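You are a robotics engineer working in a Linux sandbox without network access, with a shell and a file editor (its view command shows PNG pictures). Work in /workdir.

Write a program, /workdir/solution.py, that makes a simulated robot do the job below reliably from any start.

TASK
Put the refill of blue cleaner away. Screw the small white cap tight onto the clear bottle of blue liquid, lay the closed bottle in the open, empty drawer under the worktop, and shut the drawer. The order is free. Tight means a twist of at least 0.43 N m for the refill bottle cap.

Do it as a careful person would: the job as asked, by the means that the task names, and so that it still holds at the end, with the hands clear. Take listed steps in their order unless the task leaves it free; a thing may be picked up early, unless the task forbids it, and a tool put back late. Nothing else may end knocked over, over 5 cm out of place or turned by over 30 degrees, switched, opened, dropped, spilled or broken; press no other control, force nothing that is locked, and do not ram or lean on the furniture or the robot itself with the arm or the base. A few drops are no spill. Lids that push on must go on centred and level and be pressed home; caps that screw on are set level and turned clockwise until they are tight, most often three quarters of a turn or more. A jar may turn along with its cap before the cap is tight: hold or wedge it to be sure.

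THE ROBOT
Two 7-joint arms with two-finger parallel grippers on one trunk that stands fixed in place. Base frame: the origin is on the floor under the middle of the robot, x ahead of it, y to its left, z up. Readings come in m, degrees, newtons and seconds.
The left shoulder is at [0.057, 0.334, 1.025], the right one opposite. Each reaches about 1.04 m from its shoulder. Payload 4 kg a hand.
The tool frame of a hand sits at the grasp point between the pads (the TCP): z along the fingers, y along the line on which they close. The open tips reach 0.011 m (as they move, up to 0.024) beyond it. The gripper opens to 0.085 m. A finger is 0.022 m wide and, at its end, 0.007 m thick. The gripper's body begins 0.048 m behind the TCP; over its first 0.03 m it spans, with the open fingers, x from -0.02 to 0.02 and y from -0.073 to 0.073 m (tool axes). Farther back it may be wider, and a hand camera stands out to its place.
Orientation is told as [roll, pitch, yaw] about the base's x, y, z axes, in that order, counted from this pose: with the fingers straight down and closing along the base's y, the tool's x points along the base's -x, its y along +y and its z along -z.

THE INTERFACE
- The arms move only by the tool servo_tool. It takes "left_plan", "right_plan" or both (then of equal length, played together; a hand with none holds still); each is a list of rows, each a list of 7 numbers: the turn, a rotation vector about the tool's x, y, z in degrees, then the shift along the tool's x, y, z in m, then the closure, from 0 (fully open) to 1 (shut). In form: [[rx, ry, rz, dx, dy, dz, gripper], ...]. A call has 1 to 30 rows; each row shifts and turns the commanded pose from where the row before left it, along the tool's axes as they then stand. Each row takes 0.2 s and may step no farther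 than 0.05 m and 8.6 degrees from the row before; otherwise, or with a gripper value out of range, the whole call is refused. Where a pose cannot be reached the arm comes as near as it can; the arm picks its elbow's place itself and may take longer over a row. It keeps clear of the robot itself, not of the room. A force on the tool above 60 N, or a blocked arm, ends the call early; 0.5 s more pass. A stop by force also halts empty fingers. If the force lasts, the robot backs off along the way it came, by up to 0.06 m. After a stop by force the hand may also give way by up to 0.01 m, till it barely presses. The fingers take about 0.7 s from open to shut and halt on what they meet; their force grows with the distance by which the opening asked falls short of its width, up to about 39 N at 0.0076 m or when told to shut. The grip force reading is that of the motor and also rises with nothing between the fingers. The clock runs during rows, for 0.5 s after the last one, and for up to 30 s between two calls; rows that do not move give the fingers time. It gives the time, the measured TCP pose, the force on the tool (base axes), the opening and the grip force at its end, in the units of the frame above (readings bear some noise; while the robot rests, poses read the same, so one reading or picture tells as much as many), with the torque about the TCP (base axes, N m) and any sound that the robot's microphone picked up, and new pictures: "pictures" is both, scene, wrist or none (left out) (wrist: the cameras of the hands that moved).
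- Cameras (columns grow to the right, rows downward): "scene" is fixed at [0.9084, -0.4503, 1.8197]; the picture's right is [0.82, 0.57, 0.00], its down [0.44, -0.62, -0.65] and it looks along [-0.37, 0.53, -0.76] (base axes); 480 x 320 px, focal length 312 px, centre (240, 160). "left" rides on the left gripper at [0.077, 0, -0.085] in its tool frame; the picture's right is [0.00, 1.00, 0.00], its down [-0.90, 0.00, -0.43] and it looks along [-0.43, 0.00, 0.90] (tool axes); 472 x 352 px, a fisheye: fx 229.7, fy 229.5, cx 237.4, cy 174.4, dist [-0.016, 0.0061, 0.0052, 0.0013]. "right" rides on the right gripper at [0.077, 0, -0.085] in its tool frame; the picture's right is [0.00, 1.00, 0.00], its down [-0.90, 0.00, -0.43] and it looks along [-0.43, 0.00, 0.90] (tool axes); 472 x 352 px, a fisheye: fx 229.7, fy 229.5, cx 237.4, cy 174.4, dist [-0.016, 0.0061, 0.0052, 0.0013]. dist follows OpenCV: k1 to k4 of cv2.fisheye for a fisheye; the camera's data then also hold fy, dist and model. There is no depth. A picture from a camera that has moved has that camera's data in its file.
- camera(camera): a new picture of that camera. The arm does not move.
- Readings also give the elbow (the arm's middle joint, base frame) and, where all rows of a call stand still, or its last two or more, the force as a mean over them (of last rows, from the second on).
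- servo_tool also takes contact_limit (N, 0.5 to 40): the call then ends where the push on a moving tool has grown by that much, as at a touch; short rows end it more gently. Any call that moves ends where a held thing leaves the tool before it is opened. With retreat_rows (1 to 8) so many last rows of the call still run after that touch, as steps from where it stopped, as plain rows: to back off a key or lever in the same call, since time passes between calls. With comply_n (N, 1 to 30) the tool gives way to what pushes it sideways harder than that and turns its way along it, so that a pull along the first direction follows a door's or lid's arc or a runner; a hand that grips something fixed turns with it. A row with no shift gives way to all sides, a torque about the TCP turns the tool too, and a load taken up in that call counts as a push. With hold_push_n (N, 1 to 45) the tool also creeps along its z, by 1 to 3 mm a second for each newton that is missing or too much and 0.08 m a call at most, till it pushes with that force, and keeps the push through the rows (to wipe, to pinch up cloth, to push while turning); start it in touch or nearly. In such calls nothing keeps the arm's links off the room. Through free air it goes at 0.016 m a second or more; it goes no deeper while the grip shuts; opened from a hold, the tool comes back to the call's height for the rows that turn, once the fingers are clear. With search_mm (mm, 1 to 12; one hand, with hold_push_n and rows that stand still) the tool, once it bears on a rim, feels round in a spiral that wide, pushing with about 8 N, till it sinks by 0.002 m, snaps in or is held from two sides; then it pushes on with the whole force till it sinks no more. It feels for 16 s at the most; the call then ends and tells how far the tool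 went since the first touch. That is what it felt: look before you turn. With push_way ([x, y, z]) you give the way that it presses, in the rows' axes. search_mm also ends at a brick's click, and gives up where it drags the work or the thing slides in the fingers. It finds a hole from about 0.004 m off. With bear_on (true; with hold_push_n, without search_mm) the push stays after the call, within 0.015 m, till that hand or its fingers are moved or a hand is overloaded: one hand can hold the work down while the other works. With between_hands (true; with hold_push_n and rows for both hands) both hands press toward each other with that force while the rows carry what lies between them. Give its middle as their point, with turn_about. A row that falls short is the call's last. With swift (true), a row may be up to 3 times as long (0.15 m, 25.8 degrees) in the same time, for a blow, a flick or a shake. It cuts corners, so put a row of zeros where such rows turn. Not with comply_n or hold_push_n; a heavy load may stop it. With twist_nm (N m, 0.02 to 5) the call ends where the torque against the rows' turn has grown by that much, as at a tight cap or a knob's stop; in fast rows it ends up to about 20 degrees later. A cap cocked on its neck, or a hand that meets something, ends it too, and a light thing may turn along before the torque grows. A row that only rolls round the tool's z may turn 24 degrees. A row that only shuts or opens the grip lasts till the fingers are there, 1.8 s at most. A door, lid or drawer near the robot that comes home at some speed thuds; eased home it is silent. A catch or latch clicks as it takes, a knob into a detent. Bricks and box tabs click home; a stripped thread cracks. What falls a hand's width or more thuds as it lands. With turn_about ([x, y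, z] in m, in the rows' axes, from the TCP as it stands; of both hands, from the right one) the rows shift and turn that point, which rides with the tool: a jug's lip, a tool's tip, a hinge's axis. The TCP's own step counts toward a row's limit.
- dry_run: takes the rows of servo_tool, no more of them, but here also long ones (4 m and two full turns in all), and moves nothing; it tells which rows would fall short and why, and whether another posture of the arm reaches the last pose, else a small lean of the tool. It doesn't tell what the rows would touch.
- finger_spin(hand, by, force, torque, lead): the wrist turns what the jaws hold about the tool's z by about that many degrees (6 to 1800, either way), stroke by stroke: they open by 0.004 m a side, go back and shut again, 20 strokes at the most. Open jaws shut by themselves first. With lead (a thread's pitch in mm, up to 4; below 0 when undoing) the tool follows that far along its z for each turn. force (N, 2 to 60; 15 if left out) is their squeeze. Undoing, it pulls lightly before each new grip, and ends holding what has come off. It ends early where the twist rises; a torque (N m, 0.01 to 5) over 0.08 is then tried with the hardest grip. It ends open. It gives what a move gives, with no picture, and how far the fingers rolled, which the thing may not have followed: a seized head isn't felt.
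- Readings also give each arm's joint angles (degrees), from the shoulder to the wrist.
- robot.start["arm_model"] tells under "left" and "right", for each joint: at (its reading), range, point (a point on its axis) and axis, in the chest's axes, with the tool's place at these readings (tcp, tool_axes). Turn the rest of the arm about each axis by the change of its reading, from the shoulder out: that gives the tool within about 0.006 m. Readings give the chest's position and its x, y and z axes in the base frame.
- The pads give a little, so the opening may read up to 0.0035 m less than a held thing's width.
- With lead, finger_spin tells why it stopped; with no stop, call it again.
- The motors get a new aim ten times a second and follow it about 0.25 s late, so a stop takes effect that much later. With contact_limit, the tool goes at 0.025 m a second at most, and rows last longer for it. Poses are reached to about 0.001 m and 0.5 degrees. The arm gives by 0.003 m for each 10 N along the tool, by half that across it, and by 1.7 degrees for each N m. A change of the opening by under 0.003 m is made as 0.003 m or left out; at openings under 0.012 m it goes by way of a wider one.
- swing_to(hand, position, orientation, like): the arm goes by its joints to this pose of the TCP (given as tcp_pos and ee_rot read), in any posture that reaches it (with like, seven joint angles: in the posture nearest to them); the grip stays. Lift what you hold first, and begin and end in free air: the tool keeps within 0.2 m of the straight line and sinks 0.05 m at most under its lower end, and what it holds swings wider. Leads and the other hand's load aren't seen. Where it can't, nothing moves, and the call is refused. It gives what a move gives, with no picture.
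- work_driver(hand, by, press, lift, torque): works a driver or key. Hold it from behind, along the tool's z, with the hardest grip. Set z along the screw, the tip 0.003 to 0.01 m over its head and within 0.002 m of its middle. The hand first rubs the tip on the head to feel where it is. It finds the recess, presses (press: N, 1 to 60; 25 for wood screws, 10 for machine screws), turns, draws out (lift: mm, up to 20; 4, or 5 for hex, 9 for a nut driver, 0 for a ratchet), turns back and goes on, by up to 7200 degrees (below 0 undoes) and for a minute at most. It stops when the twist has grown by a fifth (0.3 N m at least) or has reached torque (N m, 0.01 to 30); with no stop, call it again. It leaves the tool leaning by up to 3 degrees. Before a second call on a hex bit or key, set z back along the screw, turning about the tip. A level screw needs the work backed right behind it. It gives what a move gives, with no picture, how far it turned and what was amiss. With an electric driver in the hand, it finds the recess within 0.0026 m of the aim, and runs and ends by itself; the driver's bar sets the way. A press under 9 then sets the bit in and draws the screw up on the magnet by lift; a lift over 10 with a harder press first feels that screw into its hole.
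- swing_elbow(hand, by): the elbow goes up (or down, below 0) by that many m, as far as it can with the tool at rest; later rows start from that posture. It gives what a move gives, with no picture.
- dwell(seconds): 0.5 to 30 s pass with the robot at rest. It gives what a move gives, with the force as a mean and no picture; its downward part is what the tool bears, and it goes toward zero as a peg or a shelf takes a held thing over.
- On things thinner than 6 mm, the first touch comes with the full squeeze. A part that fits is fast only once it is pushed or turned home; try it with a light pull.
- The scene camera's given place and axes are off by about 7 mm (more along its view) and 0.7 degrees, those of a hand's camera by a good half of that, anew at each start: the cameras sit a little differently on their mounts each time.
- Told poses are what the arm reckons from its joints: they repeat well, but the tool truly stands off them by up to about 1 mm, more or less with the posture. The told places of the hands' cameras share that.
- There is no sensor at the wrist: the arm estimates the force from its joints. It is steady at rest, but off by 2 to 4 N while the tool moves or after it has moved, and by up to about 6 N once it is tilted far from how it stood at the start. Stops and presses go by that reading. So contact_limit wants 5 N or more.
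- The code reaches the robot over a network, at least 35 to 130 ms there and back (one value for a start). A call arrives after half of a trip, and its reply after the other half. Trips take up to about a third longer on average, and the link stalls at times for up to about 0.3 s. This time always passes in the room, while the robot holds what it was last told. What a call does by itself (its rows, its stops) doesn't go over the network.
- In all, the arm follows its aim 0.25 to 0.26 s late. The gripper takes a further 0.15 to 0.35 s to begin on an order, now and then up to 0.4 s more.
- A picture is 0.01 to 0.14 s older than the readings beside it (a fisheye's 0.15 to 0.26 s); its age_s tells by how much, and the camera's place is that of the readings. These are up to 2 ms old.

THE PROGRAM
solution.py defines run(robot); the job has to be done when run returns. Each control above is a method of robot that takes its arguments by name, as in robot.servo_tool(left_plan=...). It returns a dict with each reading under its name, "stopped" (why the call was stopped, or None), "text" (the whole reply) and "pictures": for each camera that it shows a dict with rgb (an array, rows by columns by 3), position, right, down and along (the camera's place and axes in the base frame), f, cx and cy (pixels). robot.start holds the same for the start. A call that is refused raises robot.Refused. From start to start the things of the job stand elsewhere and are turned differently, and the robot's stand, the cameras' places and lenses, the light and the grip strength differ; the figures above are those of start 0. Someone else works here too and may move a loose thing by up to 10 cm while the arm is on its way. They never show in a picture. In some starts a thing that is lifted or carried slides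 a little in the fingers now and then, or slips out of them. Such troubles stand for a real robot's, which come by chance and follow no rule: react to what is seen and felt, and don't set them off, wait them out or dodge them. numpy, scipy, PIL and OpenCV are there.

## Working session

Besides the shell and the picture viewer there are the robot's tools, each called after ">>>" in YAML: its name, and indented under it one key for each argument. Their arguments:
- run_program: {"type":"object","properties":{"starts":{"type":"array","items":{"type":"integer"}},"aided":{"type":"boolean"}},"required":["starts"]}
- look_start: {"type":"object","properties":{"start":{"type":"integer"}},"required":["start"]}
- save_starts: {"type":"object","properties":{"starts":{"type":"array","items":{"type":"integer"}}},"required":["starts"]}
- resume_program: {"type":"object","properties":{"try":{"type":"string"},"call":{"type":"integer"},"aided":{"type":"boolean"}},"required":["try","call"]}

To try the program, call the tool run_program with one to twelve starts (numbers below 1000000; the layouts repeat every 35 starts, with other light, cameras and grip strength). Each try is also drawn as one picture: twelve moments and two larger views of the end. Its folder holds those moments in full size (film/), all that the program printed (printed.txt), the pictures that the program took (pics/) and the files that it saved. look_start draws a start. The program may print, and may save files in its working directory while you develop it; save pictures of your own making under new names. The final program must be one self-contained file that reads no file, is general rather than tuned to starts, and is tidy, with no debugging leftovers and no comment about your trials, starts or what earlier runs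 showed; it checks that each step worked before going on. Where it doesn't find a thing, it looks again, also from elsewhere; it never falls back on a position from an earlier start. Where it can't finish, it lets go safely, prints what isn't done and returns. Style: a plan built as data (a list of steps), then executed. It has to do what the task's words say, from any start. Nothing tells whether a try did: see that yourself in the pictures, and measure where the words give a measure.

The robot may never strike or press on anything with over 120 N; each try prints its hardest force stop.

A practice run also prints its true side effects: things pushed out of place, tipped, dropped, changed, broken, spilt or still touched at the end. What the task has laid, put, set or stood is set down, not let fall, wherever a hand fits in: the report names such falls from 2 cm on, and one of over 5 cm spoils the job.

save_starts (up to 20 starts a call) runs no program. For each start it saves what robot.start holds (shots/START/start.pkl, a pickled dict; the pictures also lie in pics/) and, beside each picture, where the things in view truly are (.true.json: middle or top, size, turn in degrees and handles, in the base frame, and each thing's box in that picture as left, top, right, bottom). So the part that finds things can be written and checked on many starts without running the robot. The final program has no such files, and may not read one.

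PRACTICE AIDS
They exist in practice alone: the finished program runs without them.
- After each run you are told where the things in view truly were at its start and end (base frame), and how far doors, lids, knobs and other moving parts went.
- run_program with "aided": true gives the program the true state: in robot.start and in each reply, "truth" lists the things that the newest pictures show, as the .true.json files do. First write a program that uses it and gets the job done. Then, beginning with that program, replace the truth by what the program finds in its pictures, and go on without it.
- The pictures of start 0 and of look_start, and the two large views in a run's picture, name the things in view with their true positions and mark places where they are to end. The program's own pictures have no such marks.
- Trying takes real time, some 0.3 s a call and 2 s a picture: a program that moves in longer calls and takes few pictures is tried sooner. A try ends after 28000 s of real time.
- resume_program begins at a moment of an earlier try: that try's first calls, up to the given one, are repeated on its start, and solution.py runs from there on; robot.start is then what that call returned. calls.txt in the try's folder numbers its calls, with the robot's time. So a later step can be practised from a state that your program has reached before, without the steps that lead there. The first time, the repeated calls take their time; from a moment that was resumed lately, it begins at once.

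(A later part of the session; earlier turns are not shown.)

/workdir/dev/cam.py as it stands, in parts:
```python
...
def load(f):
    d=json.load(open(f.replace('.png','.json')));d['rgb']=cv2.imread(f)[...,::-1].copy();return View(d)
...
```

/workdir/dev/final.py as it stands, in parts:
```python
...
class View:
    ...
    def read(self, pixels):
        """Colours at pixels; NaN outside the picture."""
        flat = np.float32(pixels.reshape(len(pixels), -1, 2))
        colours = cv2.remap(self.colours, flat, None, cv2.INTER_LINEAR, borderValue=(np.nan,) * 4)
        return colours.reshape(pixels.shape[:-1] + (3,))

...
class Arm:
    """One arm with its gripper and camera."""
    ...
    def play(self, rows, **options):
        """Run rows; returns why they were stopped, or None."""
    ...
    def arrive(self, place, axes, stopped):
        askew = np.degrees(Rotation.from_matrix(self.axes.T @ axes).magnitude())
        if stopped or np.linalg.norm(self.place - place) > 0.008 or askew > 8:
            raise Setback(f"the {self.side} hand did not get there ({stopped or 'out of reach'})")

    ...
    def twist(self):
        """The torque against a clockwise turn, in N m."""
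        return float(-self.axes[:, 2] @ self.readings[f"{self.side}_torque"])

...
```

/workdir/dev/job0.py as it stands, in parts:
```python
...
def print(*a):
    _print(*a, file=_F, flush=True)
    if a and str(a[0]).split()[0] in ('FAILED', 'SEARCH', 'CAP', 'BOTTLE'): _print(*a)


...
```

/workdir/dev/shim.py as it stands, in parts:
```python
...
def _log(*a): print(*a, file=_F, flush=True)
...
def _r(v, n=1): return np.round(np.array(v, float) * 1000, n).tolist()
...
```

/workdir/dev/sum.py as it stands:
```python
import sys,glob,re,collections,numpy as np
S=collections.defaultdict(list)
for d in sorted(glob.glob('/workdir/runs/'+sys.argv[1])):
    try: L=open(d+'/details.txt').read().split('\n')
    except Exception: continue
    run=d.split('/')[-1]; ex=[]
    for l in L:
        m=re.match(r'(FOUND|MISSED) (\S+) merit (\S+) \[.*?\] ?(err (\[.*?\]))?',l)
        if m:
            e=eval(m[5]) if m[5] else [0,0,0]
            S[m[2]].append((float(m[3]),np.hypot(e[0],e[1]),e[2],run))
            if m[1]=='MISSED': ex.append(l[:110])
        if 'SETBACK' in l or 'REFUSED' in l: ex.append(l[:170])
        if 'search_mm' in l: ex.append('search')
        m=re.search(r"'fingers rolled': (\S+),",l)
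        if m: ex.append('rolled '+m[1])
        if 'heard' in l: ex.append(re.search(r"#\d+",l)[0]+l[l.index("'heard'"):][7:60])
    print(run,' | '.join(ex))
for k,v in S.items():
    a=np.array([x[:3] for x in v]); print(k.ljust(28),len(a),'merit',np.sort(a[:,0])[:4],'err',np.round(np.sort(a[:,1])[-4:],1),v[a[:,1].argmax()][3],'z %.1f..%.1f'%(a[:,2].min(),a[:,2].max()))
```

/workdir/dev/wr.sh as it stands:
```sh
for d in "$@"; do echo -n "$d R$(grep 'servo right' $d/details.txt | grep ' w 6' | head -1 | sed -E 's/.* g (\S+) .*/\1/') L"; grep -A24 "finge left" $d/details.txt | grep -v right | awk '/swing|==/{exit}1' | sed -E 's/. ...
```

>>> run_program:
  starts: [220,221,222,223,224,225,226,227,228,229]
  aided: true

```text
start 220: the program ran to its end; ended at 229 s after 112 calls; force stops 0; side effects: none; picture: runs/040_start220/film.png
truly, at the start (base frame, m): refill bottle middle [0.726, 0.153, 1.006], turned -154.0 degrees; second sink unit drawer inside top [0.704, -0.081, 0.622], turned -45.0 degrees; second sink unit drawer middle [0.658, -0.127, 0.643], slid to 0.4 (shut 0.0, open 0.475); refill bottle cap middle [0.61, 0.158, 0.918], turned 45.0 degrees; tea mug middle [0.536, 0.423, 0.957], turned -125.0 degrees
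truly, at the end (base frame, m): refill bottle middle [0.926, 0.141, 0.658], turned 136.0 degrees; second sink unit drawer middle [0.941, 0.156, 0.643], slid to -0.0 (shut 0.0, open 0.475); tea mug middle [0.536, 0.423, 0.957], turned -125.0 degrees; soap pump middle [0.613, 0.586, 1.045], slid to -0.0 (shut 0.0, open 0.013); nail brush middle [0.715, 0.333, 0.927], turned 25.0 degrees
truly, parts that move: second sink unit drawer slides from 0 (shut) to 475 (open) mm: 400 at the start, -0 to 400 on the way, -0 at the end; soap pump slides from 0 (shut) to 13 (open) mm: -0 at the start, -0 to -0 on the way, -0 at the end; top sink unit drawer slides from 0 (shut) to 475 (open) mm: 0 at the start, 0 to 0 on the way, 0 at the end; third sink unit drawer slides from 0 (shut) to 475 (open) mm: 0 at the start, 0 to 0 on the way, 0 at the end
The bottle is capped and lies in the shut drawer.

start 221: the program ran to its end; ended at 230 s after 118 calls; force stops 0; side effects: none; picture: runs/040_start221/film.png
truly, at the start (base frame, m): refill bottle middle [0.713, 0.02, 1.006], turned 31.0 degrees; second sink unit drawer inside top [0.634, -0.081, 0.622], turned -45.0 degrees; second sink unit drawer middle [0.588, -0.127, 0.643], slid to 0.4 (shut 0.0, open 0.475); refill bottle cap middle [0.564, 0.182, 0.918], turned 45.0 degrees; tea mug middle [0.465, 0.423, 0.957], turned -125.0 degrees
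truly, at the end (base frame, m): refill bottle middle [0.852, 0.155, 0.658], turned -44.0 degrees; second sink unit drawer middle [0.87, 0.156, 0.643], slid to -0.0 (shut 0.0, open 0.475); tea mug middle [0.465, 0.423, 0.957], turned -125.0 degrees; soap pump middle [0.543, 0.586, 1.045], slid to -0.0 (shut 0.0, open 0.013); nail brush middle [0.668, 0.357, 0.927], turned 25.0 degrees
truly, parts that move: second sink unit drawer slides from 0 (shut) to 475 (open) mm: 400 at the start, -0 to 400 on the way, -0 at the end; soap pump slides from 0 (shut) to 13 (open) mm: -0 at the start, -0 to -0 on the way, -0 at the end; top sink unit drawer slides from 0 (shut) to 475 (open) mm: 0 at the start, 0 to 0 on the way, 0 at the end
The bottle is capped and lies in the shut drawer.

start 222: the program ran to its end; ended at 224 s after 111 calls; force stops 0; side effects: none; picture: runs/040_start222/film.png
truly, at the start (base frame, m): refill bottle middle [0.684, 0.083, 1.006], turned -147.0 degrees; second sink unit drawer inside top [0.634, -0.081, 0.622], turned -45.0 degrees; second sink unit drawer middle [0.588, -0.127, 0.643], slid to 0.4 (shut 0.0, open 0.475); refill bottle cap middle [0.539, 0.157, 0.918], turned 45.0 degrees; tea mug middle [0.465, 0.423, 0.957], turned -125.0 degrees
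truly, at the end (base frame, m): refill bottle middle [0.848, 0.146, 0.658], turned 135.0 degrees; second sink unit drawer middle [0.87, 0.156, 0.643], slid to -0.0 (shut 0.0, open 0.475); tea mug middle [0.465, 0.423, 0.957], turned -125.0 degrees; soap pump middle [0.543, 0.586, 1.045], slid to -0.0 (shut 0.0, open 0.013); nail brush middle [0.644, 0.332, 0.927], turned 25.0 degrees
truly, parts that move: second sink unit drawer slides from 0 (shut) to 475 (open) mm: 400 at the start, -0 to 400 on the way, -0 at the end; top sink unit drawer slides from 0 (shut) to 475 (open) mm: 0 at the start, 0 to 0 on the way, 0 at the end; soap pump slides from 0 (shut) to 13 (open) mm: -0 at the start, -0 to -0 on the way, -0 at the end; third sink unit drawer slides from 0 (shut) to 475 (open) mm: 0 at the start, 0 to 0 on the way, 0 at the end
The bottle is capped and lies in the shut drawer.

start 223: the program ran to its end; ended at 208 s after 104 calls; force stops 0; side effects: none; picture: runs/040_start223/film.png
truly, at the start (base frame, m): refill bottle middle [0.53, 0.221, 1.006], turned 5.0 degrees; second sink unit drawer inside top [0.669, -0.116, 0.622], turned -45.0 degrees; second sink unit drawer middle [0.623, -0.162, 0.643], slid to 0.4 (shut 0.0, open 0.475); soap pump middle [0.578, 0.551, 1.045], slid to -0.0 (shut 0.0, open 0.013); tap spout middle [0.495, 0.848, 1.182], turned to 0.0 degrees (shut 0.0, open 60.0); tea mug middle [0.501, 0.387, 0.957], turned -125.0 degrees
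truly, at the end (base frame, m): refill bottle middle [0.878, 0.124, 0.658], turned -45.0 degrees; second sink unit drawer middle [0.906, 0.121, 0.643], slid to -0.0 (shut 0.0, open 0.475); tea mug middle [0.501, 0.387, 0.957], turned -125.0 degrees; soap pump middle [0.578, 0.551, 1.045], slid to -0.0 (shut 0.0, open 0.013); nail brush middle [0.69, 0.308, 0.927], turned 25.0 degrees
truly, parts that move: second sink unit drawer slides from 0 (shut) to 475 (open) mm: 400 at the start, -0 to 400 on the way, -0 at the end; soap pump slides from 0 (shut) to 13 (open) mm: -0 at the start, -0 to -0 on the way, -0 at the end; tap spout turns from 0 (shut) to 60 (open) degrees: 0 at the start, 0 to 0 on the way, 0 at the end; top sink unit drawer slides from 0 (shut) to 475 (open) mm: 0 at the start, 0 to 0 on the way, 0 at the end; third sink unit drawer slides from 0 (shut) to 475 (open) mm: 0 at the start, 0 to 0 on the way, 0 at the end
The bottle is capped and lies in the shut drawer.

start 224: the program ran to its end; ended at 232 s after 111 calls; force stops 0; side effects: none; picture: runs/040_start224/film.png
truly, at the start (base frame, m): refill bottle middle [0.738, 0.032, 1.006], turned -130.0 degrees; second sink unit drawer inside top [0.669, -0.116, 0.622], turned -45.0 degrees; second sink unit drawer middle [0.623, -0.162, 0.643], slid to 0.4 (shut 0.0, open 0.475); tea mug middle [0.501, 0.387, 0.957], turned -125.0 degrees; refill bottle cap middle [0.653, 0.201, 0.918], turned 45.0 degrees
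truly, at the end (base frame, m): refill bottle middle [0.885, 0.108, 0.658], turned -46.0 degrees; second sink unit drawer middle [0.906, 0.121, 0.643], slid to -0.0 (shut 0.0, open 0.475); tea mug middle [0.501, 0.387, 0.957], turned -125.0 degrees; soap pump middle [0.578, 0.551, 1.045], slid to -0.0 (shut 0.0, open 0.013); nail brush middle [0.758, 0.376, 0.927], turned 25.0 degrees
truly, parts that move: second sink unit drawer slides from 0 (shut) to 475 (open) mm: 400 at the start, -0 to 400 on the way, -0 at the end; soap pump slides from 0 (shut) to 13 (open) mm: -0 at the start, -0 to -0 on the way, -0 at the end; top sink unit drawer slides from 0 (shut) to 475 (open) mm: 0 at the start, 0 to 0 on the way, 0 at the end; third sink unit drawer slides from 0 (shut) to 475 (open) mm: 0 at the start, 0 to 0 on the way, 0 at the end
The bottle is capped and lies in the shut drawer.

start 225: the program ran to its end; ended at 242 s after 118 calls; force stops 0; side effects: none; picture: runs/040_start225/film.png
truly, at the start (base frame, m): refill bottle middle [0.863, -0.132, 1.006], turned -14.0 degrees; second sink unit drawer inside top [0.669, -0.116, 0.622], turned -45.0 degrees; second sink unit drawer middle [0.623, -0.162, 0.643], slid to 0.4 (shut 0.0, open 0.475)
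truly, at the end (base frame, m): refill bottle middle [0.89, 0.106, 0.658], turned -46.0 degrees; second sink unit drawer middle [0.906, 0.121, 0.643], slid to -0.0 (shut 0.0, open 0.475); tea mug middle [0.501, 0.387, 0.957], turned -125.0 degrees; soap pump middle [0.578, 0.551, 1.045], slid to -0.0 (shut 0.0, open 0.013); nail brush middle [0.798, 0.288, 0.927], turned 25.0 degrees
truly, parts that move: second sink unit drawer slides from 0 (shut) to 475 (open) mm: 400 at the start, -0 to 400 on the way, -0 at the end; soap pump slides from 0 (shut) to 13 (open) mm: -0 at the start, -0 to -0 on the way, -0 at the end; top sink unit drawer slides from 0 (shut) to 475 (open) mm: 0 at the start, 0 to 0 on the way, 0 at the end
The bottle is capped and lies in the shut drawer.

start 226: the program ran to its end; ended at 238 s after 113 calls; force stops 0; side effects: none; picture: runs/040_start226/film.png
truly, at the start (base frame, m): refill bottle middle [0.856, 0.088, 1.006], turned 142.0 degrees; second sink unit drawer inside top [0.74, -0.116, 0.622], turned -45.0 degrees; second sink unit drawer middle [0.694, -0.162, 0.643], slid to 0.4 (shut 0.0, open 0.475); tea mug middle [0.571, 0.387, 0.957], turned -125.0 degrees; refill bottle cap middle [0.672, 0.205, 0.918], turned 45.0 degrees
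truly, at the end (base frame, m): refill bottle middle [0.959, 0.114, 0.658], turned 136.0 degrees; second sink unit drawer middle [0.976, 0.121, 0.643], slid to -0.0 (shut 0.0, open 0.475); tea mug middle [0.571, 0.387, 0.957], turned -125.0 degrees; soap pump middle [0.649, 0.551, 1.045], slid to -0.0 (shut 0.0, open 0.013); nail brush middle [0.776, 0.38, 0.927], turned 25.0 degrees
truly, parts that move: second sink unit drawer slides from 0 (shut) to 475 (open) mm: 400 at the start, -0 to 400 on the way, -0 at the end; soap pump slides from 0 (shut) to 13 (open) mm: -0 at the start, -0 to -0 on the way, -0 at the end; top sink unit drawer slides from 0 (shut) to 475 (open) mm: 0 at the start, 0 to 0 on the way, 0 at the end; third sink unit drawer slides from 0 (shut) to 475 (open) mm: 0 at the start, 0 to 0 on the way, 0 at the end
The bottle is capped and lies in the shut drawer.

start 227: the program ran to its end; ended at 258 s after 123 calls; force stops 0; side effects: none; picture: runs/040_start227/film.png
truly, at the start (base frame, m): refill bottle middle [0.992, 0.053, 1.006], turned -154.0 degrees; second sink unit drawer inside top [0.74, -0.116, 0.622], turned -45.0 degrees; second sink unit drawer middle [0.694, -0.162, 0.643], slid to 0.4 (shut 0.0, open 0.475); tea mug middle [0.571, 0.387, 0.957], turned -125.0 degrees
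truly, at the end (base frame, m): refill bottle middle [0.95, 0.102, 0.658], turned 136.0 degrees; second sink unit drawer middle [0.976, 0.121, 0.643], slid to -0.0 (shut 0.0, open 0.475); tea mug middle [0.571, 0.387, 0.957], turned -125.0 degrees; soap pump middle [0.649, 0.551, 1.045], slid to -0.0 (shut 0.0, open 0.013)
truly, parts that move: second sink unit drawer slides from 0 (shut) to 475 (open) mm: 400 at the start, -0 to 400 on the way, -0 at the end; soap pump slides from 0 (shut) to 13 (open) mm: -0 at the start, -0 to -0 on the way, -0 at the end; top sink unit drawer slides from 0 (shut) to 475 (open) mm: 0 at the start, 0 to 0 on the way, 0 at the end; third sink unit drawer slides from 0 (shut) to 475 (open) mm: 0 at the start, 0 to 0 on the way, 0 at the end
The bottle is capped and lies in the shut drawer.

start 228: the program ran to its end; ended at 232 s after 117 calls; force stops 0; side effects: none; picture: runs/040_start228/film.png
truly, at the start (base frame, m): refill bottle middle [0.934, -0.065, 1.006], turned 22.0 degrees; second sink unit drawer inside top [0.669, -0.116, 0.622], turned -45.0 degrees; second sink unit drawer middle [0.623, -0.162, 0.643], slid to 0.4 (shut 0.0, open 0.475); refill bottle cap middle [0.693, 0.113, 0.918], turned 45.0 degrees; tea mug middle [0.501, 0.387, 0.957], turned -125.0 degrees
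truly, at the end (base frame, m): refill bottle middle [0.892, 0.1, 0.658], turned 134.0 degrees; second sink unit drawer middle [0.906, 0.121, 0.643], slid to -0.0 (shut 0.0, open 0.475); tea mug middle [0.501, 0.387, 0.957], turned -125.0 degrees; soap pump middle [0.578, 0.551, 1.045], slid to -0.0 (shut 0.0, open 0.013); nail brush middle [0.798, 0.288, 0.927], turned 25.0 degrees
truly, parts that move: second sink unit drawer slides from 0 (shut) to 475 (open) mm: 400 at the start, -0 to 400 on the way, -0 at the end; soap pump slides from 0 (shut) to 13 (open) mm: -0 at the start, -0 to -0 on the way, -0 at the end; top sink unit drawer slides from 0 (shut) to 475 (open) mm: 0 at the start, 0 to 0 on the way, 0 at the end; third sink unit drawer slides from 0 (shut) to 475 (open) mm: 0 at the start, 0 to 0 on the way, 0 at the end
The bottle is capped and lies in the shut drawer.

start 229: the program ran to its end; ended at 230 s after 116 calls; force stops 0; side effects: none; picture: runs/040_start229/film.png
truly, at the start (base frame, m): refill bottle middle [0.716, 0.032, 1.006], turned 120.0 degrees; second sink unit drawer inside top [0.669, -0.116, 0.622], turned -45.0 degrees; second sink unit drawer middle [0.623, -0.162, 0.643], slid to 0.4 (shut 0.0, open 0.475); refill bottle cap middle [0.598, 0.146, 0.918], turned 45.0 degrees; tea mug middle [0.501, 0.387, 0.957], turned -125.0 degrees
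truly, at the end (base frame, m): refill bottle middle [0.889, 0.099, 0.658], turned 134.0 degrees; second sink unit drawer middle [0.906, 0.121, 0.643], slid to -0.0 (shut 0.0, open 0.475); tea mug middle [0.501, 0.387, 0.957], turned -125.0 degrees; soap pump middle [0.578, 0.551, 1.045], slid to -0.0 (shut 0.0, open 0.013); nail brush middle [0.703, 0.321, 0.927], turned 25.0 degrees
truly, parts that move: second sink unit drawer slides from 0 (shut) to 475 (open) mm: 400 at the start, -0 to 400 on the way, -0 at the end; soap pump slides from 0 (shut) to 13 (open) mm: -0 at the start, -0 to -0 on the way, -0 at the end; top sink unit drawer slides from 0 (shut) to 475 (open) mm: 0 at the start, 0 to 0 on the way, 0 at the end; third sink unit drawer slides from 0 (shut) to 475 (open) mm: 0 at the start, 0 to 0 on the way, 0 at the end
The bottle is capped and lies in the shut drawer.
```

```bash
cd /workdir && python dev/sum.py '040*'; sh dev/wr.sh runs/040*; grep -H OFF runs/040*/details.txt | cut -c6-200; grep -A32 "== hold_bottle" runs/039_start214/details.txt | cut -c1-260; grep -A10 "== shut_drawer" runs/039_start250/details.txt | cut -c1-200
```

```text
040_start220 rolled 326.0 | #110: 'click'}
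040_start221 rolled 336.0 | #116: 'click'}
040_start222 rolled 337.0 | #109: 'click'}
040_start223 rolled 345.0 | #102: 'click'}
040_start224 rolled 342.0 | #109: 'click'}
040_start225 rolled 342.0 | #116: 'click'}
040_start226 rolled 342.0 | #111: 'click'}
040_start227 rolled 332.0 | #121: 'click'}
040_start228 rolled 341.0 | #115: 'click'}
040_start229 rolled 336.0 | #114: 'click'}
survey/find_edge             10 merit [0.47 0.48 0.49 0.49] err [0. 0. 0. 0.] 040_start220 z 0.0..0.0
survey/find_drawer           10 merit [0.77 0.78 0.78 0.78] err [ 5.8 10.  10.8 13.7] 040_start223 z 0.0..0.0
sight_bottle/find_bottle     69 merit [0.72 0.97 1.   1.17] err [16.3 16.5 16.5 20. ] 040_start228 z 0.0..0.0
take_cap/spot_cap            10 merit [0.52 0.77 0.78 0.95] err [4.4 4.7 4.8 6.2] 040_start224 z 0.0..0.0
take_cap/find_cap            30 merit [0.26 0.3  0.37 0.37] err [2.4 2.7 2.8 3.1] 040_start225 z 0.0..0.0
grasp_bottle/fit_bottle      58 merit [0.6  0.61 0.62 0.63] err [4.2 4.5 4.5 5. ] 040_start224 z 0.0..0.0
held_cap/fit_cap             30 merit [0.56 0.57 0.57 0.58] err [2.1 2.2 2.3 2.3] 040_start221 z -4.3..-0.2
runs/040_start220 R40.1 L39.7: -0.09 0.0 -0.02 0.63 0.69 1.24
runs/040_start221 R29.5 L30.3: -0.08 -0.03 0.03 0.55 0.67 0.73 0.74 0.6 0.61 0.59 0.52 0.61 0.96
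runs/040_start222 R L43.3: -0.09 -0.03 0.01 0.54 0.6 0.97
runs/040_start223 R30.7 L30.9: -0.08 -0.16 -0.06 0.64 0.56 0.75 0.75 0.67 0.71 0.82 0.79 0.89
runs/040_start224 R41.3 L43.6: 0.05 0.01 0.03 0.82 0.85 1.03
runs/040_start225 R33.7 L33.9: 0.08 0.2 0.23 0.77 0.98 0.98 0.89 0.77 0.8 0.6 0.81 0.98 1.16
runs/040_start226 R28.4 L28.7: 0.11 0.06 -0.11 0.71 0.79 0.45 0.57 0.9
runs/040_start227 R31.5 L31.5: -0.1 -0.02 0.09 0.65 0.7 0.71 0.74 0.78 0.73 0.8 0.6 0.68 0.45 0.51 0.84 0.85 0.8 0.82
runs/040_start228 R25.0 L27.5: 0.09 0.06 0.08 0.69 0.89 0.89 0.64 0.74 0.56 0.63 0.9 1.11
runs/040_start229 R31.3 L30.6: -0.02 0.01 0.04 0.64 0.74 0.69 0.65 0.67 0.5 0.76 1.05
040_start223/details.txt:OFF right ['w', 'shut_drawer', 'move'] 0.3 deg 4.0 mm
040_start226/details.txt:OFF right ['w', 'shut_drawer', 'move'] 0.6 deg 5.1 mm
040_start227/details.txt:OFF right ['w', 'shut_drawer', 'move'] 0.6 deg 5.4 mm
== hold_bottle attempt 0
  #46 76s servo right  [484.0, 81.0, 1049.0] w 85.3 F [0.0, -3.0, 4.0] Tz 0.43 g 0.1 j7 6.9 
FOUND sight_bottle/find_bottle merit 1.87 [603.0, 199.0, 910.0] err [9.3, -0.3, 0.0] tilt 0
  #49 77s servo right  [503.0, 102.0, 1017.0] w 85.3 F [-1.0, -4.0, 5.0] Tz 0.44 g 0.0 j7 7.2 
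FOUND grasp_bottle/fit_bottle merit 0.73 [597.0, 192.0, 910.0] err [0.1, -0.3, 0.0] tilt 0
  #51 78s servo right  [540.0, 136.0, 1016.0] w 85.3 F [-1.0, -4.0, 4.0] Tz 0.35 g 0.0 j7 7.1 
FOUND grasp_bottle/fit_bottle merit 0.71 [596.0, 192.0, 910.0] err [-0.9, -0.3, 0.0] tilt 0
  #53 80s servo right  [552.0, 150.0, 1018.0] w 85.3 F [-1.0, -4.0, 4.0] Tz 0.46 g 0.1 j7 7.2 
  #54 81s servo right  [598.0, 193.0, 1017.0] w 85.3 F [-0.0, -3.0, 3.0] Tz 0.47 g 0.0 j7 7.2 
  #55 83s servo right  [598.0, 193.0, 1018.0] w 59.9 F [-0.0, -3.0, 6.0] Tz 0.43 g 36.1 j7 7.3 
== seat_cap attempt 0
  #56 85s servo left  [597.0, 192.0, 1150.0] w 38.9 F [2.0, -1.0, 0.0] Tz -0.02 g 36.2 j7 148.5 
FOUND held_cap/fit_cap merit 0.66 [595.0, 192.0, 1126.0] err [-1.7, -1.7, 2.4] tilt 0
  #58 87s servo left  [601.0, 194.0, 1132.0] w 38.9 F [2.0, -1.0, 2.0] Tz -0.01 g 36.5 j7 149.0 
  #59 88s servo left {'contact_limit': 6} [601.0, 194.0, 1127.0] w 38.9 F [2.0, -0.0, 2.0] Tz 0.09 g 37.0 j7 148.9 {'stopped': "stopped in row 5 (left hand): the force on the tool changed by as much as was asked; the commanded pose now lies on the row's line, 
FOUND held_cap/fit_cap merit 0.67 [601.0, 194.0, 1102.0] err [0.4, -0.5, -0.2] tilt 0
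  #61 92s servo left {'search_mm': 7} [601.0, 194.0, 1118.0] w 38.9 F [1.0, -2.0, 1.0] Tz 0.14 g 36.5 j7 148.7 {'stopped': 'stopped in row 3 (left hand): it sank and bears again, or is held from two sides; the commanded pose is now the measured one'}
FOUND held_cap/fit_cap merit 0.68 [601.0, 194.0, 1091.0] err [1.6, -0.5, -1.6] tilt 0
  #63 93s servo left  [600.0, 194.0, 1118.0] w 59.7 F [1.0, -2.0, 1.0] Tz 0.15 g 0.0 j7 148.7 
== tighten_cap attempt 0
  #64 94s servo left  [601.0, 194.0, 1118.0] w 59.7 F [1.0, -1.0, 1.0] Tz 0.15 g 0.1 j7 148.7 
  #65 94s servo left  [598.0, 194.0, 1118.0] w 59.7 F [2.0, -1.0, -0.0] Tz 0.14 g 0.0 j7 148.5 
  #66 96s servo left  [598.0, 194.0, 1118.0] w 38.9 F [2.0, -1.0, -0.0] Tz 0.13 g 28.8 j7 148.5 
  #67 98s servo left  [598.0, 194.0, 1118.0] w 59.9 F [2.0, -1.0, 0.0] Tz 0.13 g 0.0 j7 148.5 
  #68 154s finge left {'by': 720} [597.0, 194.0, 1115.0] w 57.5 F [1.0, -2.0, -1.0] Tz -0.01 g 0.0 j7 85.1 {'stopped': 'the twist at the wrist rose to the torque asked for', 'fingers rolled': 512.0, 'strokes': 5}
  #69 156s servo left  [597.0, 195.0, 1115.0] w 60.5 F [1.0, -1.0, 0.0] Tz -0.01 g 0.0 j7 117.9 
  #70 158s servo left  [597.0, 195.0, 1115.0] w 38.9 F [1.0, -0.0, 0.0] Tz -0.05 g 36.6 j7 117.9 
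  #71 159s servo left {'contact_limit': 8} [598.0, 195.0, 1118.0] w 38.9 F [1.0, -1.0, -3.0] Tz -0.01 g 37.2 j7 117.9 {'stopped': "stopped in row 6 (left hand): the force on the tool changed by as much as was asked; the commanded pose now lies on the row's lin
  #72 160s servo left  [597.0, 195.0, 1116.0] w 38.9 F [3.0, -1.0, 1.0] Tz 0.05 g 36.8 j7 117.8 
  #73 161s servo left  [597.0, 195.0, 1116.0] w 38.9 F [4.0, -2.0, 4.0] Tz 0.67 g 36.3 j7 119.4 
  #74 162s servo left  [597.0, 195.0, 1116.0] w 38.9 F [3.0, -2.0, 3.0] Tz 0.88 g 36.3 j7 122.1 
  #75 163s servo left  [597.0, 194.0, 1116.0] w 38.9 F [3.0, -3.0, 2.0] Tz 1.01 g 36.7 j7 124.4 
  #76 164s servo left  [596.0, 194.0, 1116.0] w 70.7 F [1.0, -1.0, -0.0] Tz -0.02 g 0.2 j7 126.4 
== shut_drawer attempt 0
  #105 209s servo right  [614.0, -280.0, 840.0] w 0.0 F [2.0, 1.0, -0.0] Tz -0.03 g 26.1 j7 -10.5 
  #106 211s servo right  [478.0, -416.0, 821.0] w 0.0 F [1.0, 4.0, 0.0] Tz -0.3 g 26.4 j7 -7.5 
  #107 213s servo right  [478.0, -415.0, 700.0] w 0.0 F [1.0, 2.0, -0.0] Tz -0.16 g 26.1 j7 4.8 
  #108 229s servo right {'contact_limit': 25} [760.0, -134.0, 695.0] w 0.0 F [-1.0, -1.0, 1.0] Tz -0.16 g 24.6 j7 -18.5 
OFF right ['w', 'shut_drawer', 'move'] 0.5 deg 5.4 mm
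  #109 234s servo right {'contact_limit': 15} [794.0, -99.0, 700.0] w 0.0 F [-3.0, -0.0, 1.0] Tz -0.06 g 24.4 j7 -23.1 {'stopped': "stopped in row 19 (right hand): the force on the tool changed by as 
  #110 235s servo right  [724.0, -170.0, 700.0] w 0.0 F [-0.0, 1.0, 0.0] Tz -0.2 g 26.4 j7 -13.4 
  #111 237s servo right  [650.0, -246.0, 851.0] w 84.7 F [1.0, 2.0, -1.0] Tz -0.39 g 0.1 j7 -18.6 
END yaw 200 cam [-1.7, 3.0, 1.5] [0.3, -1.5, 0.3] cpu 7
```

```bash
cd /workdir && python - <<'E'
import sys,glob,pickle,numpy as np
for d in sorted(glob.glob('runs/039*')+glob.glob('runs/040*')):
    D=pickle.load(open(d+'/data.pkl','rb'))
    def rel(r):
        T=r['T']; c=T['refill bottle cap']; b=T['refill bottle']
        return (c['yaw']-b['yaw'])%360, round((c['centre'][2]-b['centre'][2])*1000,1), b['yaw'], b.get('tilt')
    both=[r for r in D if 'refill bottle cap' in r['seen'] and 'refill bottle' in r['seen']]
    first=both[0]; seat=[r for r in D if 'seat_cap' in r['tag']][-1]
    last=[r for r in both if r['n']>seat['n'] and r['T']['refill bottle']['centre'][2]>0.98][-1]
    print(d[5:], rel(first), rel(seat), rel(last))
E
```

```text
039_start210 (193.0, -88.0, -148.0, 0) (182.0, 95.0, -139.0, 0) (182.0, 91.0, -137.0, 0)
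039_start211 (306.0, -88.0, 99.0, 0) (295.0, 95.0, 114.0, 0) (295.0, 91.0, 117.0, 0)
039_start212 (322.0, -88.0, 83.0, 0) (311.0, 95.0, 99.0, 0) (312.0, 91.0, 98.0, 0)
039_start213 (74.0, -88.0, -29.0, 0) (70.0, 95.0, -25.0, 0) (70.0, 91.0, -31.0, 0)
039_start214 (283.0, -88.0, 122.0, 0) (260.0, 95.0, 148.0, 0) (78.0, 91.0, 147.0, 0)
039_start216 (265.0, -88.0, 140.0, 0) (257.0, 94.0, 149.0, 0) (256.0, 91.0, 149.0, 0)
039_start217 (96.0, -88.0, -51.0, 0) (95.0, 95.0, -49.0, 0) (95.0, 91.0, -59.0, 0)
039_start218 (202.0, -88.0, -157.0, 0) (185.0, 95.0, -135.0, 0) (185.0, 91.0, -136.0, 0)
039_start219 (133.0, -88.0, -88.0, 0) (114.0, 95.0, -56.0, 0) (114.0, 91.0, -56.0, 0)
039_start250 (46.0, -88.0, -1.0, 0) (33.0, 95.0, 16.0, 0) (33.0, 91.0, 18.0, 0)
040_start220 (199.0, -88.0, -154.0, 0) (195.0, 95.0, -142.0, 0) (195.0, 91.0, -140.0, 0)
040_start221 (14.0, -88.0, 31.0, 0) (3.0, 95.0, 43.0, 0) (4.0, 91.0, 44.0, 0)
040_start222 (192.0, -88.0, -147.0, 0) (184.0, 95.0, -136.0, 0) (183.0, 91.0, -136.0, 0)
040_start223 (40.0, -88.0, 5.0, 0) (47.0, 95.0, 6.0, 0) (34.0, 91.0, -2.0, 0)
040_start224 (175.0, -88.0, -130.0, 0) (161.0, 94.0, -112.0, 0) (161.0, 91.0, -112.0, 0)
040_start225 (59.0, -88.0, -14.0, 0) (32.0, 95.0, 18.0, 0) (31.0, 91.0, 18.0, 0)
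040_start226 (263.0, -88.0, 142.0, 0) (249.0, 95.0, 159.0, 0) (252.0, 92.0, 149.0, 0)
040_start227 (199.0, -88.0, -154.0, 0) (180.0, 95.0, -132.0, 0) (180.0, 91.0, -134.0, 0)
040_start228 (23.0, -88.0, 22.0, 0) (8.0, 95.0, 43.0, 0) (8.0, 91.0, 43.0, 0)
040_start229 (285.0, -88.0, 120.0, 0) (267.0, 95.0, 141.0, 0) (267.0, 91.0, 146.0, 0)
```

```bash
cd /workdir && sed -i 's/np.linalg.norm(self.place - place) > 0.008 or askew/np.linalg.norm(self.place - place) > 0.01 or askew/' dev/final.py && cat > dev/probe.py <<'E'

_play = Arm.play
def _rel(self, tag):
    for cam in ('left', 'right'): self.robot.camera(camera=cam)
    c, b = _T['refill bottle cap'], _T['refill bottle']
    _log('REL', tag, (c['yaw'] - b['yaw']) % 360, 'cap', c['yaw'], 'bottle', b['yaw'], _r(c['centre'][2] - b['centre'][2]), 'twist %.2f' % self.twist(), 'roll', self.roll)
_wring = Arm.wring
def _wr(self, twist):
    _rel(self, 'before'); m = _wring(self, twist); _rel(self, 'after')
    for i in range(6):
        self.play([[0.0, 0.0, 3.0, 0.0, 0.0, 0.0, self.closure]]); _rel(self, 'extra')
    return m
Arm.wring = _wr
PLAN = PLAN[:7]
E
cat dev/final.py dev/shim.py dev/probe.py > solution.py; python -c "import ast;ast.parse(open('solution.py').read())"
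```

```text
(no output)
```

>>> run_program:
  starts: [226,221,217]
  aided: true

```text
start 226: the program ran to its end; ended at 166 s after 104 calls; force stops 0; side effects: refill bottle is still touched; picture: runs/041_start226/film.png
truly, at the start (base frame, m): refill bottle middle [0.856, 0.088, 1.006], turned 142.0 degrees; second sink unit drawer inside top [0.74, -0.116, 0.622], turned -45.0 degrees; second sink unit drawer middle [0.694, -0.162, 0.643], slid to 0.4 (shut 0.0, open 0.475); tea mug middle [0.571, 0.387, 0.957], turned -125.0 degrees; refill bottle cap middle [0.672, 0.205, 0.918], turned 45.0 degrees
truly, at the end (base frame, m): refill bottle middle [0.61, 0.245, 1.007], turned 148.0 degrees; second sink unit drawer inside top [0.74, -0.116, 0.622], turned -45.0 degrees; second sink unit drawer middle [0.694, -0.162, 0.643], slid to 0.4 (shut 0.0, open 0.475); refill bottle cap middle [0.609, 0.245, 1.099], turned 36.0 degrees; tea mug middle [0.571, 0.387, 0.957], turned -125.0 degrees; nail brush middle [0.776, 0.38, 0.927], turned 25.0 degrees; soap pump middle [0.649, 0.551, 1.045], slid to -0.0 (shut 0.0, open 0.013); funnel middle [0.953, 0.5, 0.972], turned -45.0 degrees; saucer middle [0.827, 0.615, 0.92], turned 45.0 degrees
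truly, parts that move: second sink unit drawer slides from 0 (shut) to 475 (open) mm: 400 at the start, 400 to 400 on the way, 400 at the end; soap pump slides from 0 (shut) to 13 (open) mm: -0 at the start, -0 to -0 on the way, -0 at the end; top sink unit drawer slides from 0 (shut) to 475 (open) mm: 0 at the start, 0 to 0 on the way, 0 at the end
The bottle is capped and lies in the shut drawer.

start 221: the program ran to its end; ended at 163 s after 106 calls; force stops 0; side effects: refill bottle is still touched; picture: runs/041_start221/film.png
truly, at the start (base frame, m): refill bottle middle [0.713, 0.02, 1.006], turned 31.0 degrees; second sink unit drawer inside top [0.634, -0.081, 0.622], turned -45.0 degrees; second sink unit drawer middle [0.588, -0.127, 0.643], slid to 0.4 (shut 0.0, open 0.475); refill bottle cap middle [0.564, 0.182, 0.918], turned 45.0 degrees; tea mug middle [0.465, 0.423, 0.957], turned -125.0 degrees
truly, at the end (base frame, m): refill bottle middle [0.599, 0.187, 1.007], turned 43.0 degrees; second sink unit drawer inside top [0.634, -0.081, 0.622], turned -45.0 degrees; second sink unit drawer middle [0.588, -0.127, 0.643], slid to 0.4 (shut 0.0, open 0.475); refill bottle cap middle [0.597, 0.185, 1.099], turned 44.0 degrees; nail brush middle [0.668, 0.357, 0.927], turned 25.0 degrees; tea mug middle [0.465, 0.423, 0.957], turned -125.0 degrees; soap pump middle [0.543, 0.586, 1.045], slid to -0.0 (shut 0.0, open 0.013); top sink unit drawer middle [0.87, 0.156, 0.788], slid to 0.0 (shut 0.0, open 0.475); washing up bowl middle [0.979, 0.23, 0.985], turned -45.0 degrees; funnel middle [0.847, 0.536, 0.972], turned -45.0 degrees
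truly, parts that move: second sink unit drawer slides from 0 (shut) to 475 (open) mm: 400 at the start, 400 to 400 on the way, 400 at the end; soap pump slides from 0 (shut) to 13 (open) mm: -0 at the start, -0 to -0 on the way, -0 at the end; top sink unit drawer slides from 0 (shut) to 475 (open) mm: 0 at the start, 0 to 0 on the way, 0 at the end
The bottle is capped and lies in the shut drawer.

start 217: the program ran to its end; ended at 175 s after 111 calls; force stops 0; side effects: refill bottle is still touched; picture: runs/041_start217/film.png
truly, at the start (base frame, m): refill bottle middle [0.699, 0.234, 1.006], turned -51.0 degrees; second sink unit drawer inside top [0.634, -0.081, 0.622], turned -45.0 degrees; second sink unit drawer middle [0.588, -0.127, 0.643], slid to 0.4 (shut 0.0, open 0.475); tea mug middle [0.465, 0.423, 0.957], turned -125.0 degrees; refill bottle cap middle [0.639, 0.167, 0.918], turned 45.0 degrees
truly, at the end (base frame, m): refill bottle middle [0.597, 0.187, 1.006], turned -60.0 degrees; second sink unit drawer inside top [0.634, -0.081, 0.622], turned -45.0 degrees; second sink unit drawer middle [0.588, -0.127, 0.643], slid to 0.4 (shut 0.0, open 0.475); refill bottle cap middle [0.598, 0.187, 1.098], turned 35.0 degrees; nail brush middle [0.744, 0.342, 0.927], turned 25.0 degrees; tea mug middle [0.465, 0.423, 0.957], turned -125.0 degrees; soap pump middle [0.543, 0.586, 1.045], slid to -0.0 (shut 0.0, open 0.013); top sink unit drawer middle [0.87, 0.156, 0.788], slid to 0.0 (shut 0.0, open 0.475); funnel middle [0.847, 0.536, 0.972], turned -45.0 degrees
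truly, parts that move: second sink unit drawer slides from 0 (shut) to 475 (open) mm: 400 at the start, 400 to 400 on the way, 400 at the end; top sink unit drawer slides from 0 (shut) to 475 (open) mm: 0 at the start, 0 to 0 on the way, 0 at the end; soap pump slides from 0 (shut) to 13 (open) mm: -0 at the start, -0 to -0 on the way, -0 at the end
The bottle is capped and lies in the shut drawer.
```

```bash
cd /workdir && sh dev/wr.sh runs/041*; for d in runs/041*; do echo $d; grep "REL\|finge left" $d/details.txt | cut -c1-230; done; python - <<'E'
import glob,pickle
for d in sorted(glob.glob('/workdir/runs/041*')):
    D=pickle.load(open(d+'/data.pkl','rb'))
    for r in D:
        if 'seat_cap' in r['tag']:
            T=r['T']; c=T['refill bottle cap']; b=T['refill bottle']; print(d[-3:],(c['yaw']-b['yaw'])%360, c['yaw'],b['yaw'], r['seen'][:3])
E
```

```text
runs/041_start217 R20.8 L27.1: 0.01 0.01 0.11 REL 0.54 0.32 0.66 0.82 0.9 0.88 0.68 0.81 0.8 0.64 0.61 0.69 0.77 1.08 REL 1.08 REL 1.04 REL
runs/041_start221 R28.9 L29.5: -0.26 -0.17 -0.14 REL 0.41 0.59 0.79 0.59 0.49 0.72 0.69 0.69 0.71 1.01 REL 1.04 REL 1.11 REL 1.02 REL 0.91 REL
runs/041_start226 R28.9 L28.6: 0.22 0.05 0.15 REL 0.55 0.61 0.48 0.53 0.59 0.73 0.8 1.05 REL 1.11 REL 0.85 REL 0.53 REL 0.88 REL 0.74 REL
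runs/041_start217
  #68 139s finge left {'by': 720} [599.0, 188.0, 1116.0] w 58.0 F [0.0, 1.0, 0.0] Tz 0.15 g 0.1 j7 81.1 {'stopped': 'the twist at the wrist rose to the torque asked for', 'fingers rolled': 332.0, 'strokes': 4}
REL before 101.0 cap 50.0 bottle -51.0 92.0 twist 0.11 roll 117.5
REL after 94.0 cap 32.0 bottle -62.0 92.0 twist 1.08 roll 155.3
REL extra 94.0 cap 32.0 bottle -62.0 92.0 twist 1.08 roll 157.9
REL extra 95.0 cap 33.0 bottle -62.0 92.0 twist 1.04 roll 160.8
REL extra 95.0 cap 33.0 bottle -62.0 92.0 twist 0.89 roll 163.8
REL extra 95.0 cap 34.0 bottle -61.0 92.0 twist 0.54 roll 167.1
REL extra 94.0 cap 33.0 bottle -61.0 92.0 twist 0.62 roll 169.7
REL extra 95.0 cap 33.0 bottle -62.0 92.0 twist 0.91 roll 172.3
runs/041_start221
  #67 131s finge left {'by': 720} [598.0, 186.0, 1115.0] w 58.1 F [-0.0, -2.0, -0.0] Tz -0.08 g 0.0 j7 53.7 {'stopped': 'the twist at the wrist rose to the torque asked for', 'fingers rolled': 336.0, 'strokes': 4}
REL before 6.0 cap 50.0 bottle 44.0 91.0 twist -0.14 roll 115.3
REL after 1.0 cap 43.0 bottle 42.0 92.0 twist 1.01 roll 142.2
REL extra 1.0 cap 42.0 bottle 41.0 91.0 twist 1.04 roll 144.4
REL extra 1.0 cap 42.0 bottle 41.0 91.0 twist 1.11 roll 147.3
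REL extra 1.0 cap 42.0 bottle 41.0 92.0 twist 1.02 roll 150.1
REL extra 1.0 cap 42.0 bottle 41.0 91.0 twist 0.91 roll 153.2
REL extra 0.0 cap 42.0 bottle 42.0 91.0 twist 0.73 roll 156.1
REL extra 0.0 cap 42.0 bottle 42.0 91.0 twist 0.75 roll 159.2
runs/041_start226
  #67 136s finge left {'by': 720} [611.0, 246.0, 1115.0] w 58.0 F [-0.0, -0.0, 1.0] Tz -0.11 g 0.0 j7 71.3 {'stopped': 'the twist at the wrist rose to the torque asked for', 'fingers rolled': 342.0, 'strokes': 4}
REL before 252.0 cap 53.0 bottle 161.0 92.0 twist 0.15 roll 117.0
REL after 246.0 cap 33.0 bottle 147.0 92.0 twist 1.05 roll 138.1
REL extra 246.0 cap 33.0 bottle 147.0 92.0 twist 1.11 roll 140.7
REL extra 247.0 cap 34.0 bottle 147.0 92.0 twist 0.85 roll 143.8
REL extra 247.0 cap 34.0 bottle 147.0 91.0 twist 0.53 roll 147.0
REL extra 246.0 cap 33.0 bottle 147.0 92.0 twist 0.88 roll 149.5
REL extra 247.0 cap 34.0 bottle 147.0 92.0 twist 0.74 roll 152.5
REL extra 247.0 cap 34.0 bottle 147.0 92.0 twist 0.66 roll 155.5
217 95.0 46.0 -49.0 ['refill bottle', 'second sink unit drawer inside', 'second sink unit drawer']
217 95.0 46.0 -49.0 ['refill bottle', 'second sink unit drawer inside', 'second sink unit drawer']
217 95.0 46.0 -49.0 ['refill bottle', 'second sink unit drawer inside', 'second sink unit drawer']
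221 1.0 46.0 45.0 ['refill bottle', 'second sink unit drawer inside', 'second sink unit drawer']
221 2.0 46.0 44.0 ['refill bottle', 'second sink unit drawer inside', 'second sink unit drawer']
221 2.0 46.0 44.0 ['refill bottle', 'second sink unit drawer inside', 'second sink unit drawer']
226 247.0 48.0 161.0 ['refill bottle', 'second sink unit drawer inside', 'second sink unit drawer']
226 247.0 48.0 161.0 ['refill bottle', 'second sink unit drawer inside', 'second sink unit drawer']
226 247.0 48.0 161.0 ['refill bottle', 'second sink unit drawer inside', 'second sink unit drawer']
```

>>> run_program:
  starts: [222,224,213]
  aided: true

```text
start 222: the program ran to its end; ended at 155 s after 99 calls; force stops 0; side effects: refill bottle is still touched; picture: runs/042_start222/film.png
truly, at the start (base frame, m): refill bottle middle [0.684, 0.083, 1.006], turned -147.0 degrees; second sink unit drawer inside top [0.634, -0.081, 0.622], turned -45.0 degrees; second sink unit drawer middle [0.588, -0.127, 0.643], slid to 0.4 (shut 0.0, open 0.475); refill bottle cap middle [0.539, 0.157, 0.918], turned 45.0 degrees; tea mug middle [0.465, 0.423, 0.957], turned -125.0 degrees
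truly, at the end (base frame, m): refill bottle middle [0.598, 0.187, 1.008], turned -137.0 degrees; second sink unit drawer inside top [0.634, -0.081, 0.622], turned -45.0 degrees; second sink unit drawer middle [0.588, -0.127, 0.643], slid to 0.4 (shut 0.0, open 0.475); refill bottle cap middle [0.598, 0.186, 1.1], turned 45.0 degrees; nail brush middle [0.644, 0.332, 0.927], turned 25.0 degrees; tea mug middle [0.465, 0.423, 0.957], turned -125.0 degrees; soap pump middle [0.543, 0.586, 1.045], slid to -0.0 (shut 0.0, open 0.013); washing up bowl middle [0.955, 0.205, 0.985], turned -45.0 degrees; top sink unit drawer middle [0.87, 0.156, 0.788], slid to 0.0 (shut 0.0, open 0.475); funnel middle [0.847, 0.536, 0.972], turned -45.0 degrees
truly, parts that move: second sink unit drawer slides from 0 (shut) to 475 (open) mm: 400 at the start, 400 to 400 on the way, 400 at the end; top sink unit drawer slides from 0 (shut) to 475 (open) mm: 0 at the start, 0 to 0 on the way, 0 at the end; soap pump slides from 0 (shut) to 13 (open) mm: -0 at the start, -0 to -0 on the way, -0 at the end
The bottle is capped and lies in the shut drawer.

start 224: the program ran to its end; ended at 162 s after 100 calls; force stops 0; side effects: refill bottle is still touched; picture: runs/042_start224/film.png
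truly, at the start (base frame, m): refill bottle middle [0.738, 0.032, 1.006], turned -130.0 degrees; second sink unit drawer inside top [0.669, -0.116, 0.622], turned -45.0 degrees; second sink unit drawer middle [0.623, -0.162, 0.643], slid to 0.4 (shut 0.0, open 0.475); tea mug middle [0.501, 0.387, 0.957], turned -125.0 degrees; refill bottle cap middle [0.653, 0.201, 0.918], turned 45.0 degrees
truly, at the end (base frame, m): refill bottle middle [0.596, 0.186, 1.008], turned -112.0 degrees; second sink unit drawer inside top [0.669, -0.116, 0.622], turned -45.0 degrees; second sink unit drawer middle [0.623, -0.162, 0.643], slid to 0.4 (shut 0.0, open 0.475); refill bottle cap middle [0.596, 0.185, 1.1], turned 46.0 degrees; tea mug middle [0.501, 0.387, 0.957], turned -125.0 degrees; nail brush middle [0.758, 0.376, 0.927], turned 25.0 degrees; soap pump middle [0.578, 0.551, 1.045], slid to -0.0 (shut 0.0, open 0.013); top sink unit drawer middle [0.906, 0.121, 0.788], slid to 0.0 (shut 0.0, open 0.475); funnel middle [0.883, 0.5, 0.972], turned -45.0 degrees
truly, parts that move: second sink unit drawer slides from 0 (shut) to 475 (open) mm: 400 at the start, 400 to 400 on the way, 400 at the end; soap pump slides from 0 (shut) to 13 (open) mm: -0 at the start, -0 to -0 on the way, -0 at the end; top sink unit drawer slides from 0 (shut) to 475 (open) mm: 0 at the start, 0 to 0 on the way, 0 at the end
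The bottle is capped and lies in the shut drawer.

start 213: the program ran to its end; ended at 161 s after 102 calls; force stops 0; side effects: refill bottle is still touched; picture: runs/042_start213/film.png
truly, at the start (base frame, m): refill bottle middle [0.759, 0.259, 1.006], turned -29.0 degrees; second sink unit drawer inside top [0.704, -0.081, 0.622], turned -45.0 degrees; second sink unit drawer middle [0.658, -0.127, 0.643], slid to 0.4 (shut 0.0, open 0.475); tea mug middle [0.536, 0.423, 0.957], turned -125.0 degrees; refill bottle cap middle [0.637, 0.24, 0.918], turned 45.0 degrees
truly, at the end (base frame, m): refill bottle middle [0.61, 0.242, 1.009], turned -31.0 degrees; second sink unit drawer inside top [0.704, -0.081, 0.622], turned -45.0 degrees; second sink unit drawer middle [0.658, -0.127, 0.643], slid to 0.4 (shut 0.0, open 0.475); refill bottle cap middle [0.609, 0.241, 1.1], turned 41.0 degrees; tea mug middle [0.536, 0.423, 0.957], turned -125.0 degrees; nail brush middle [0.742, 0.415, 0.927], turned 25.0 degrees; soap pump middle [0.613, 0.586, 1.045], slid to -0.0 (shut 0.0, open 0.013); top sink unit drawer middle [0.941, 0.156, 0.788], slid to 0.0 (shut 0.0, open 0.475); funnel middle [0.918, 0.536, 0.972], turned -45.0 degrees; washing up bowl middle [1.053, 0.288, 0.985], turned -45.0 degrees
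truly, parts that move: second sink unit drawer slides from 0 (shut) to 475 (open) mm: 400 at the start, 400 to 400 on the way, 400 at the end; soap pump slides from 0 (shut) to 13 (open) mm: -0 at the start, -0 to -0 on the way, -0 at the end; top sink unit drawer slides from 0 (shut) to 475 (open) mm: 0 at the start, 0 to 0 on the way, 0 at the end
The bottle is capped and lies in the shut drawer.
```

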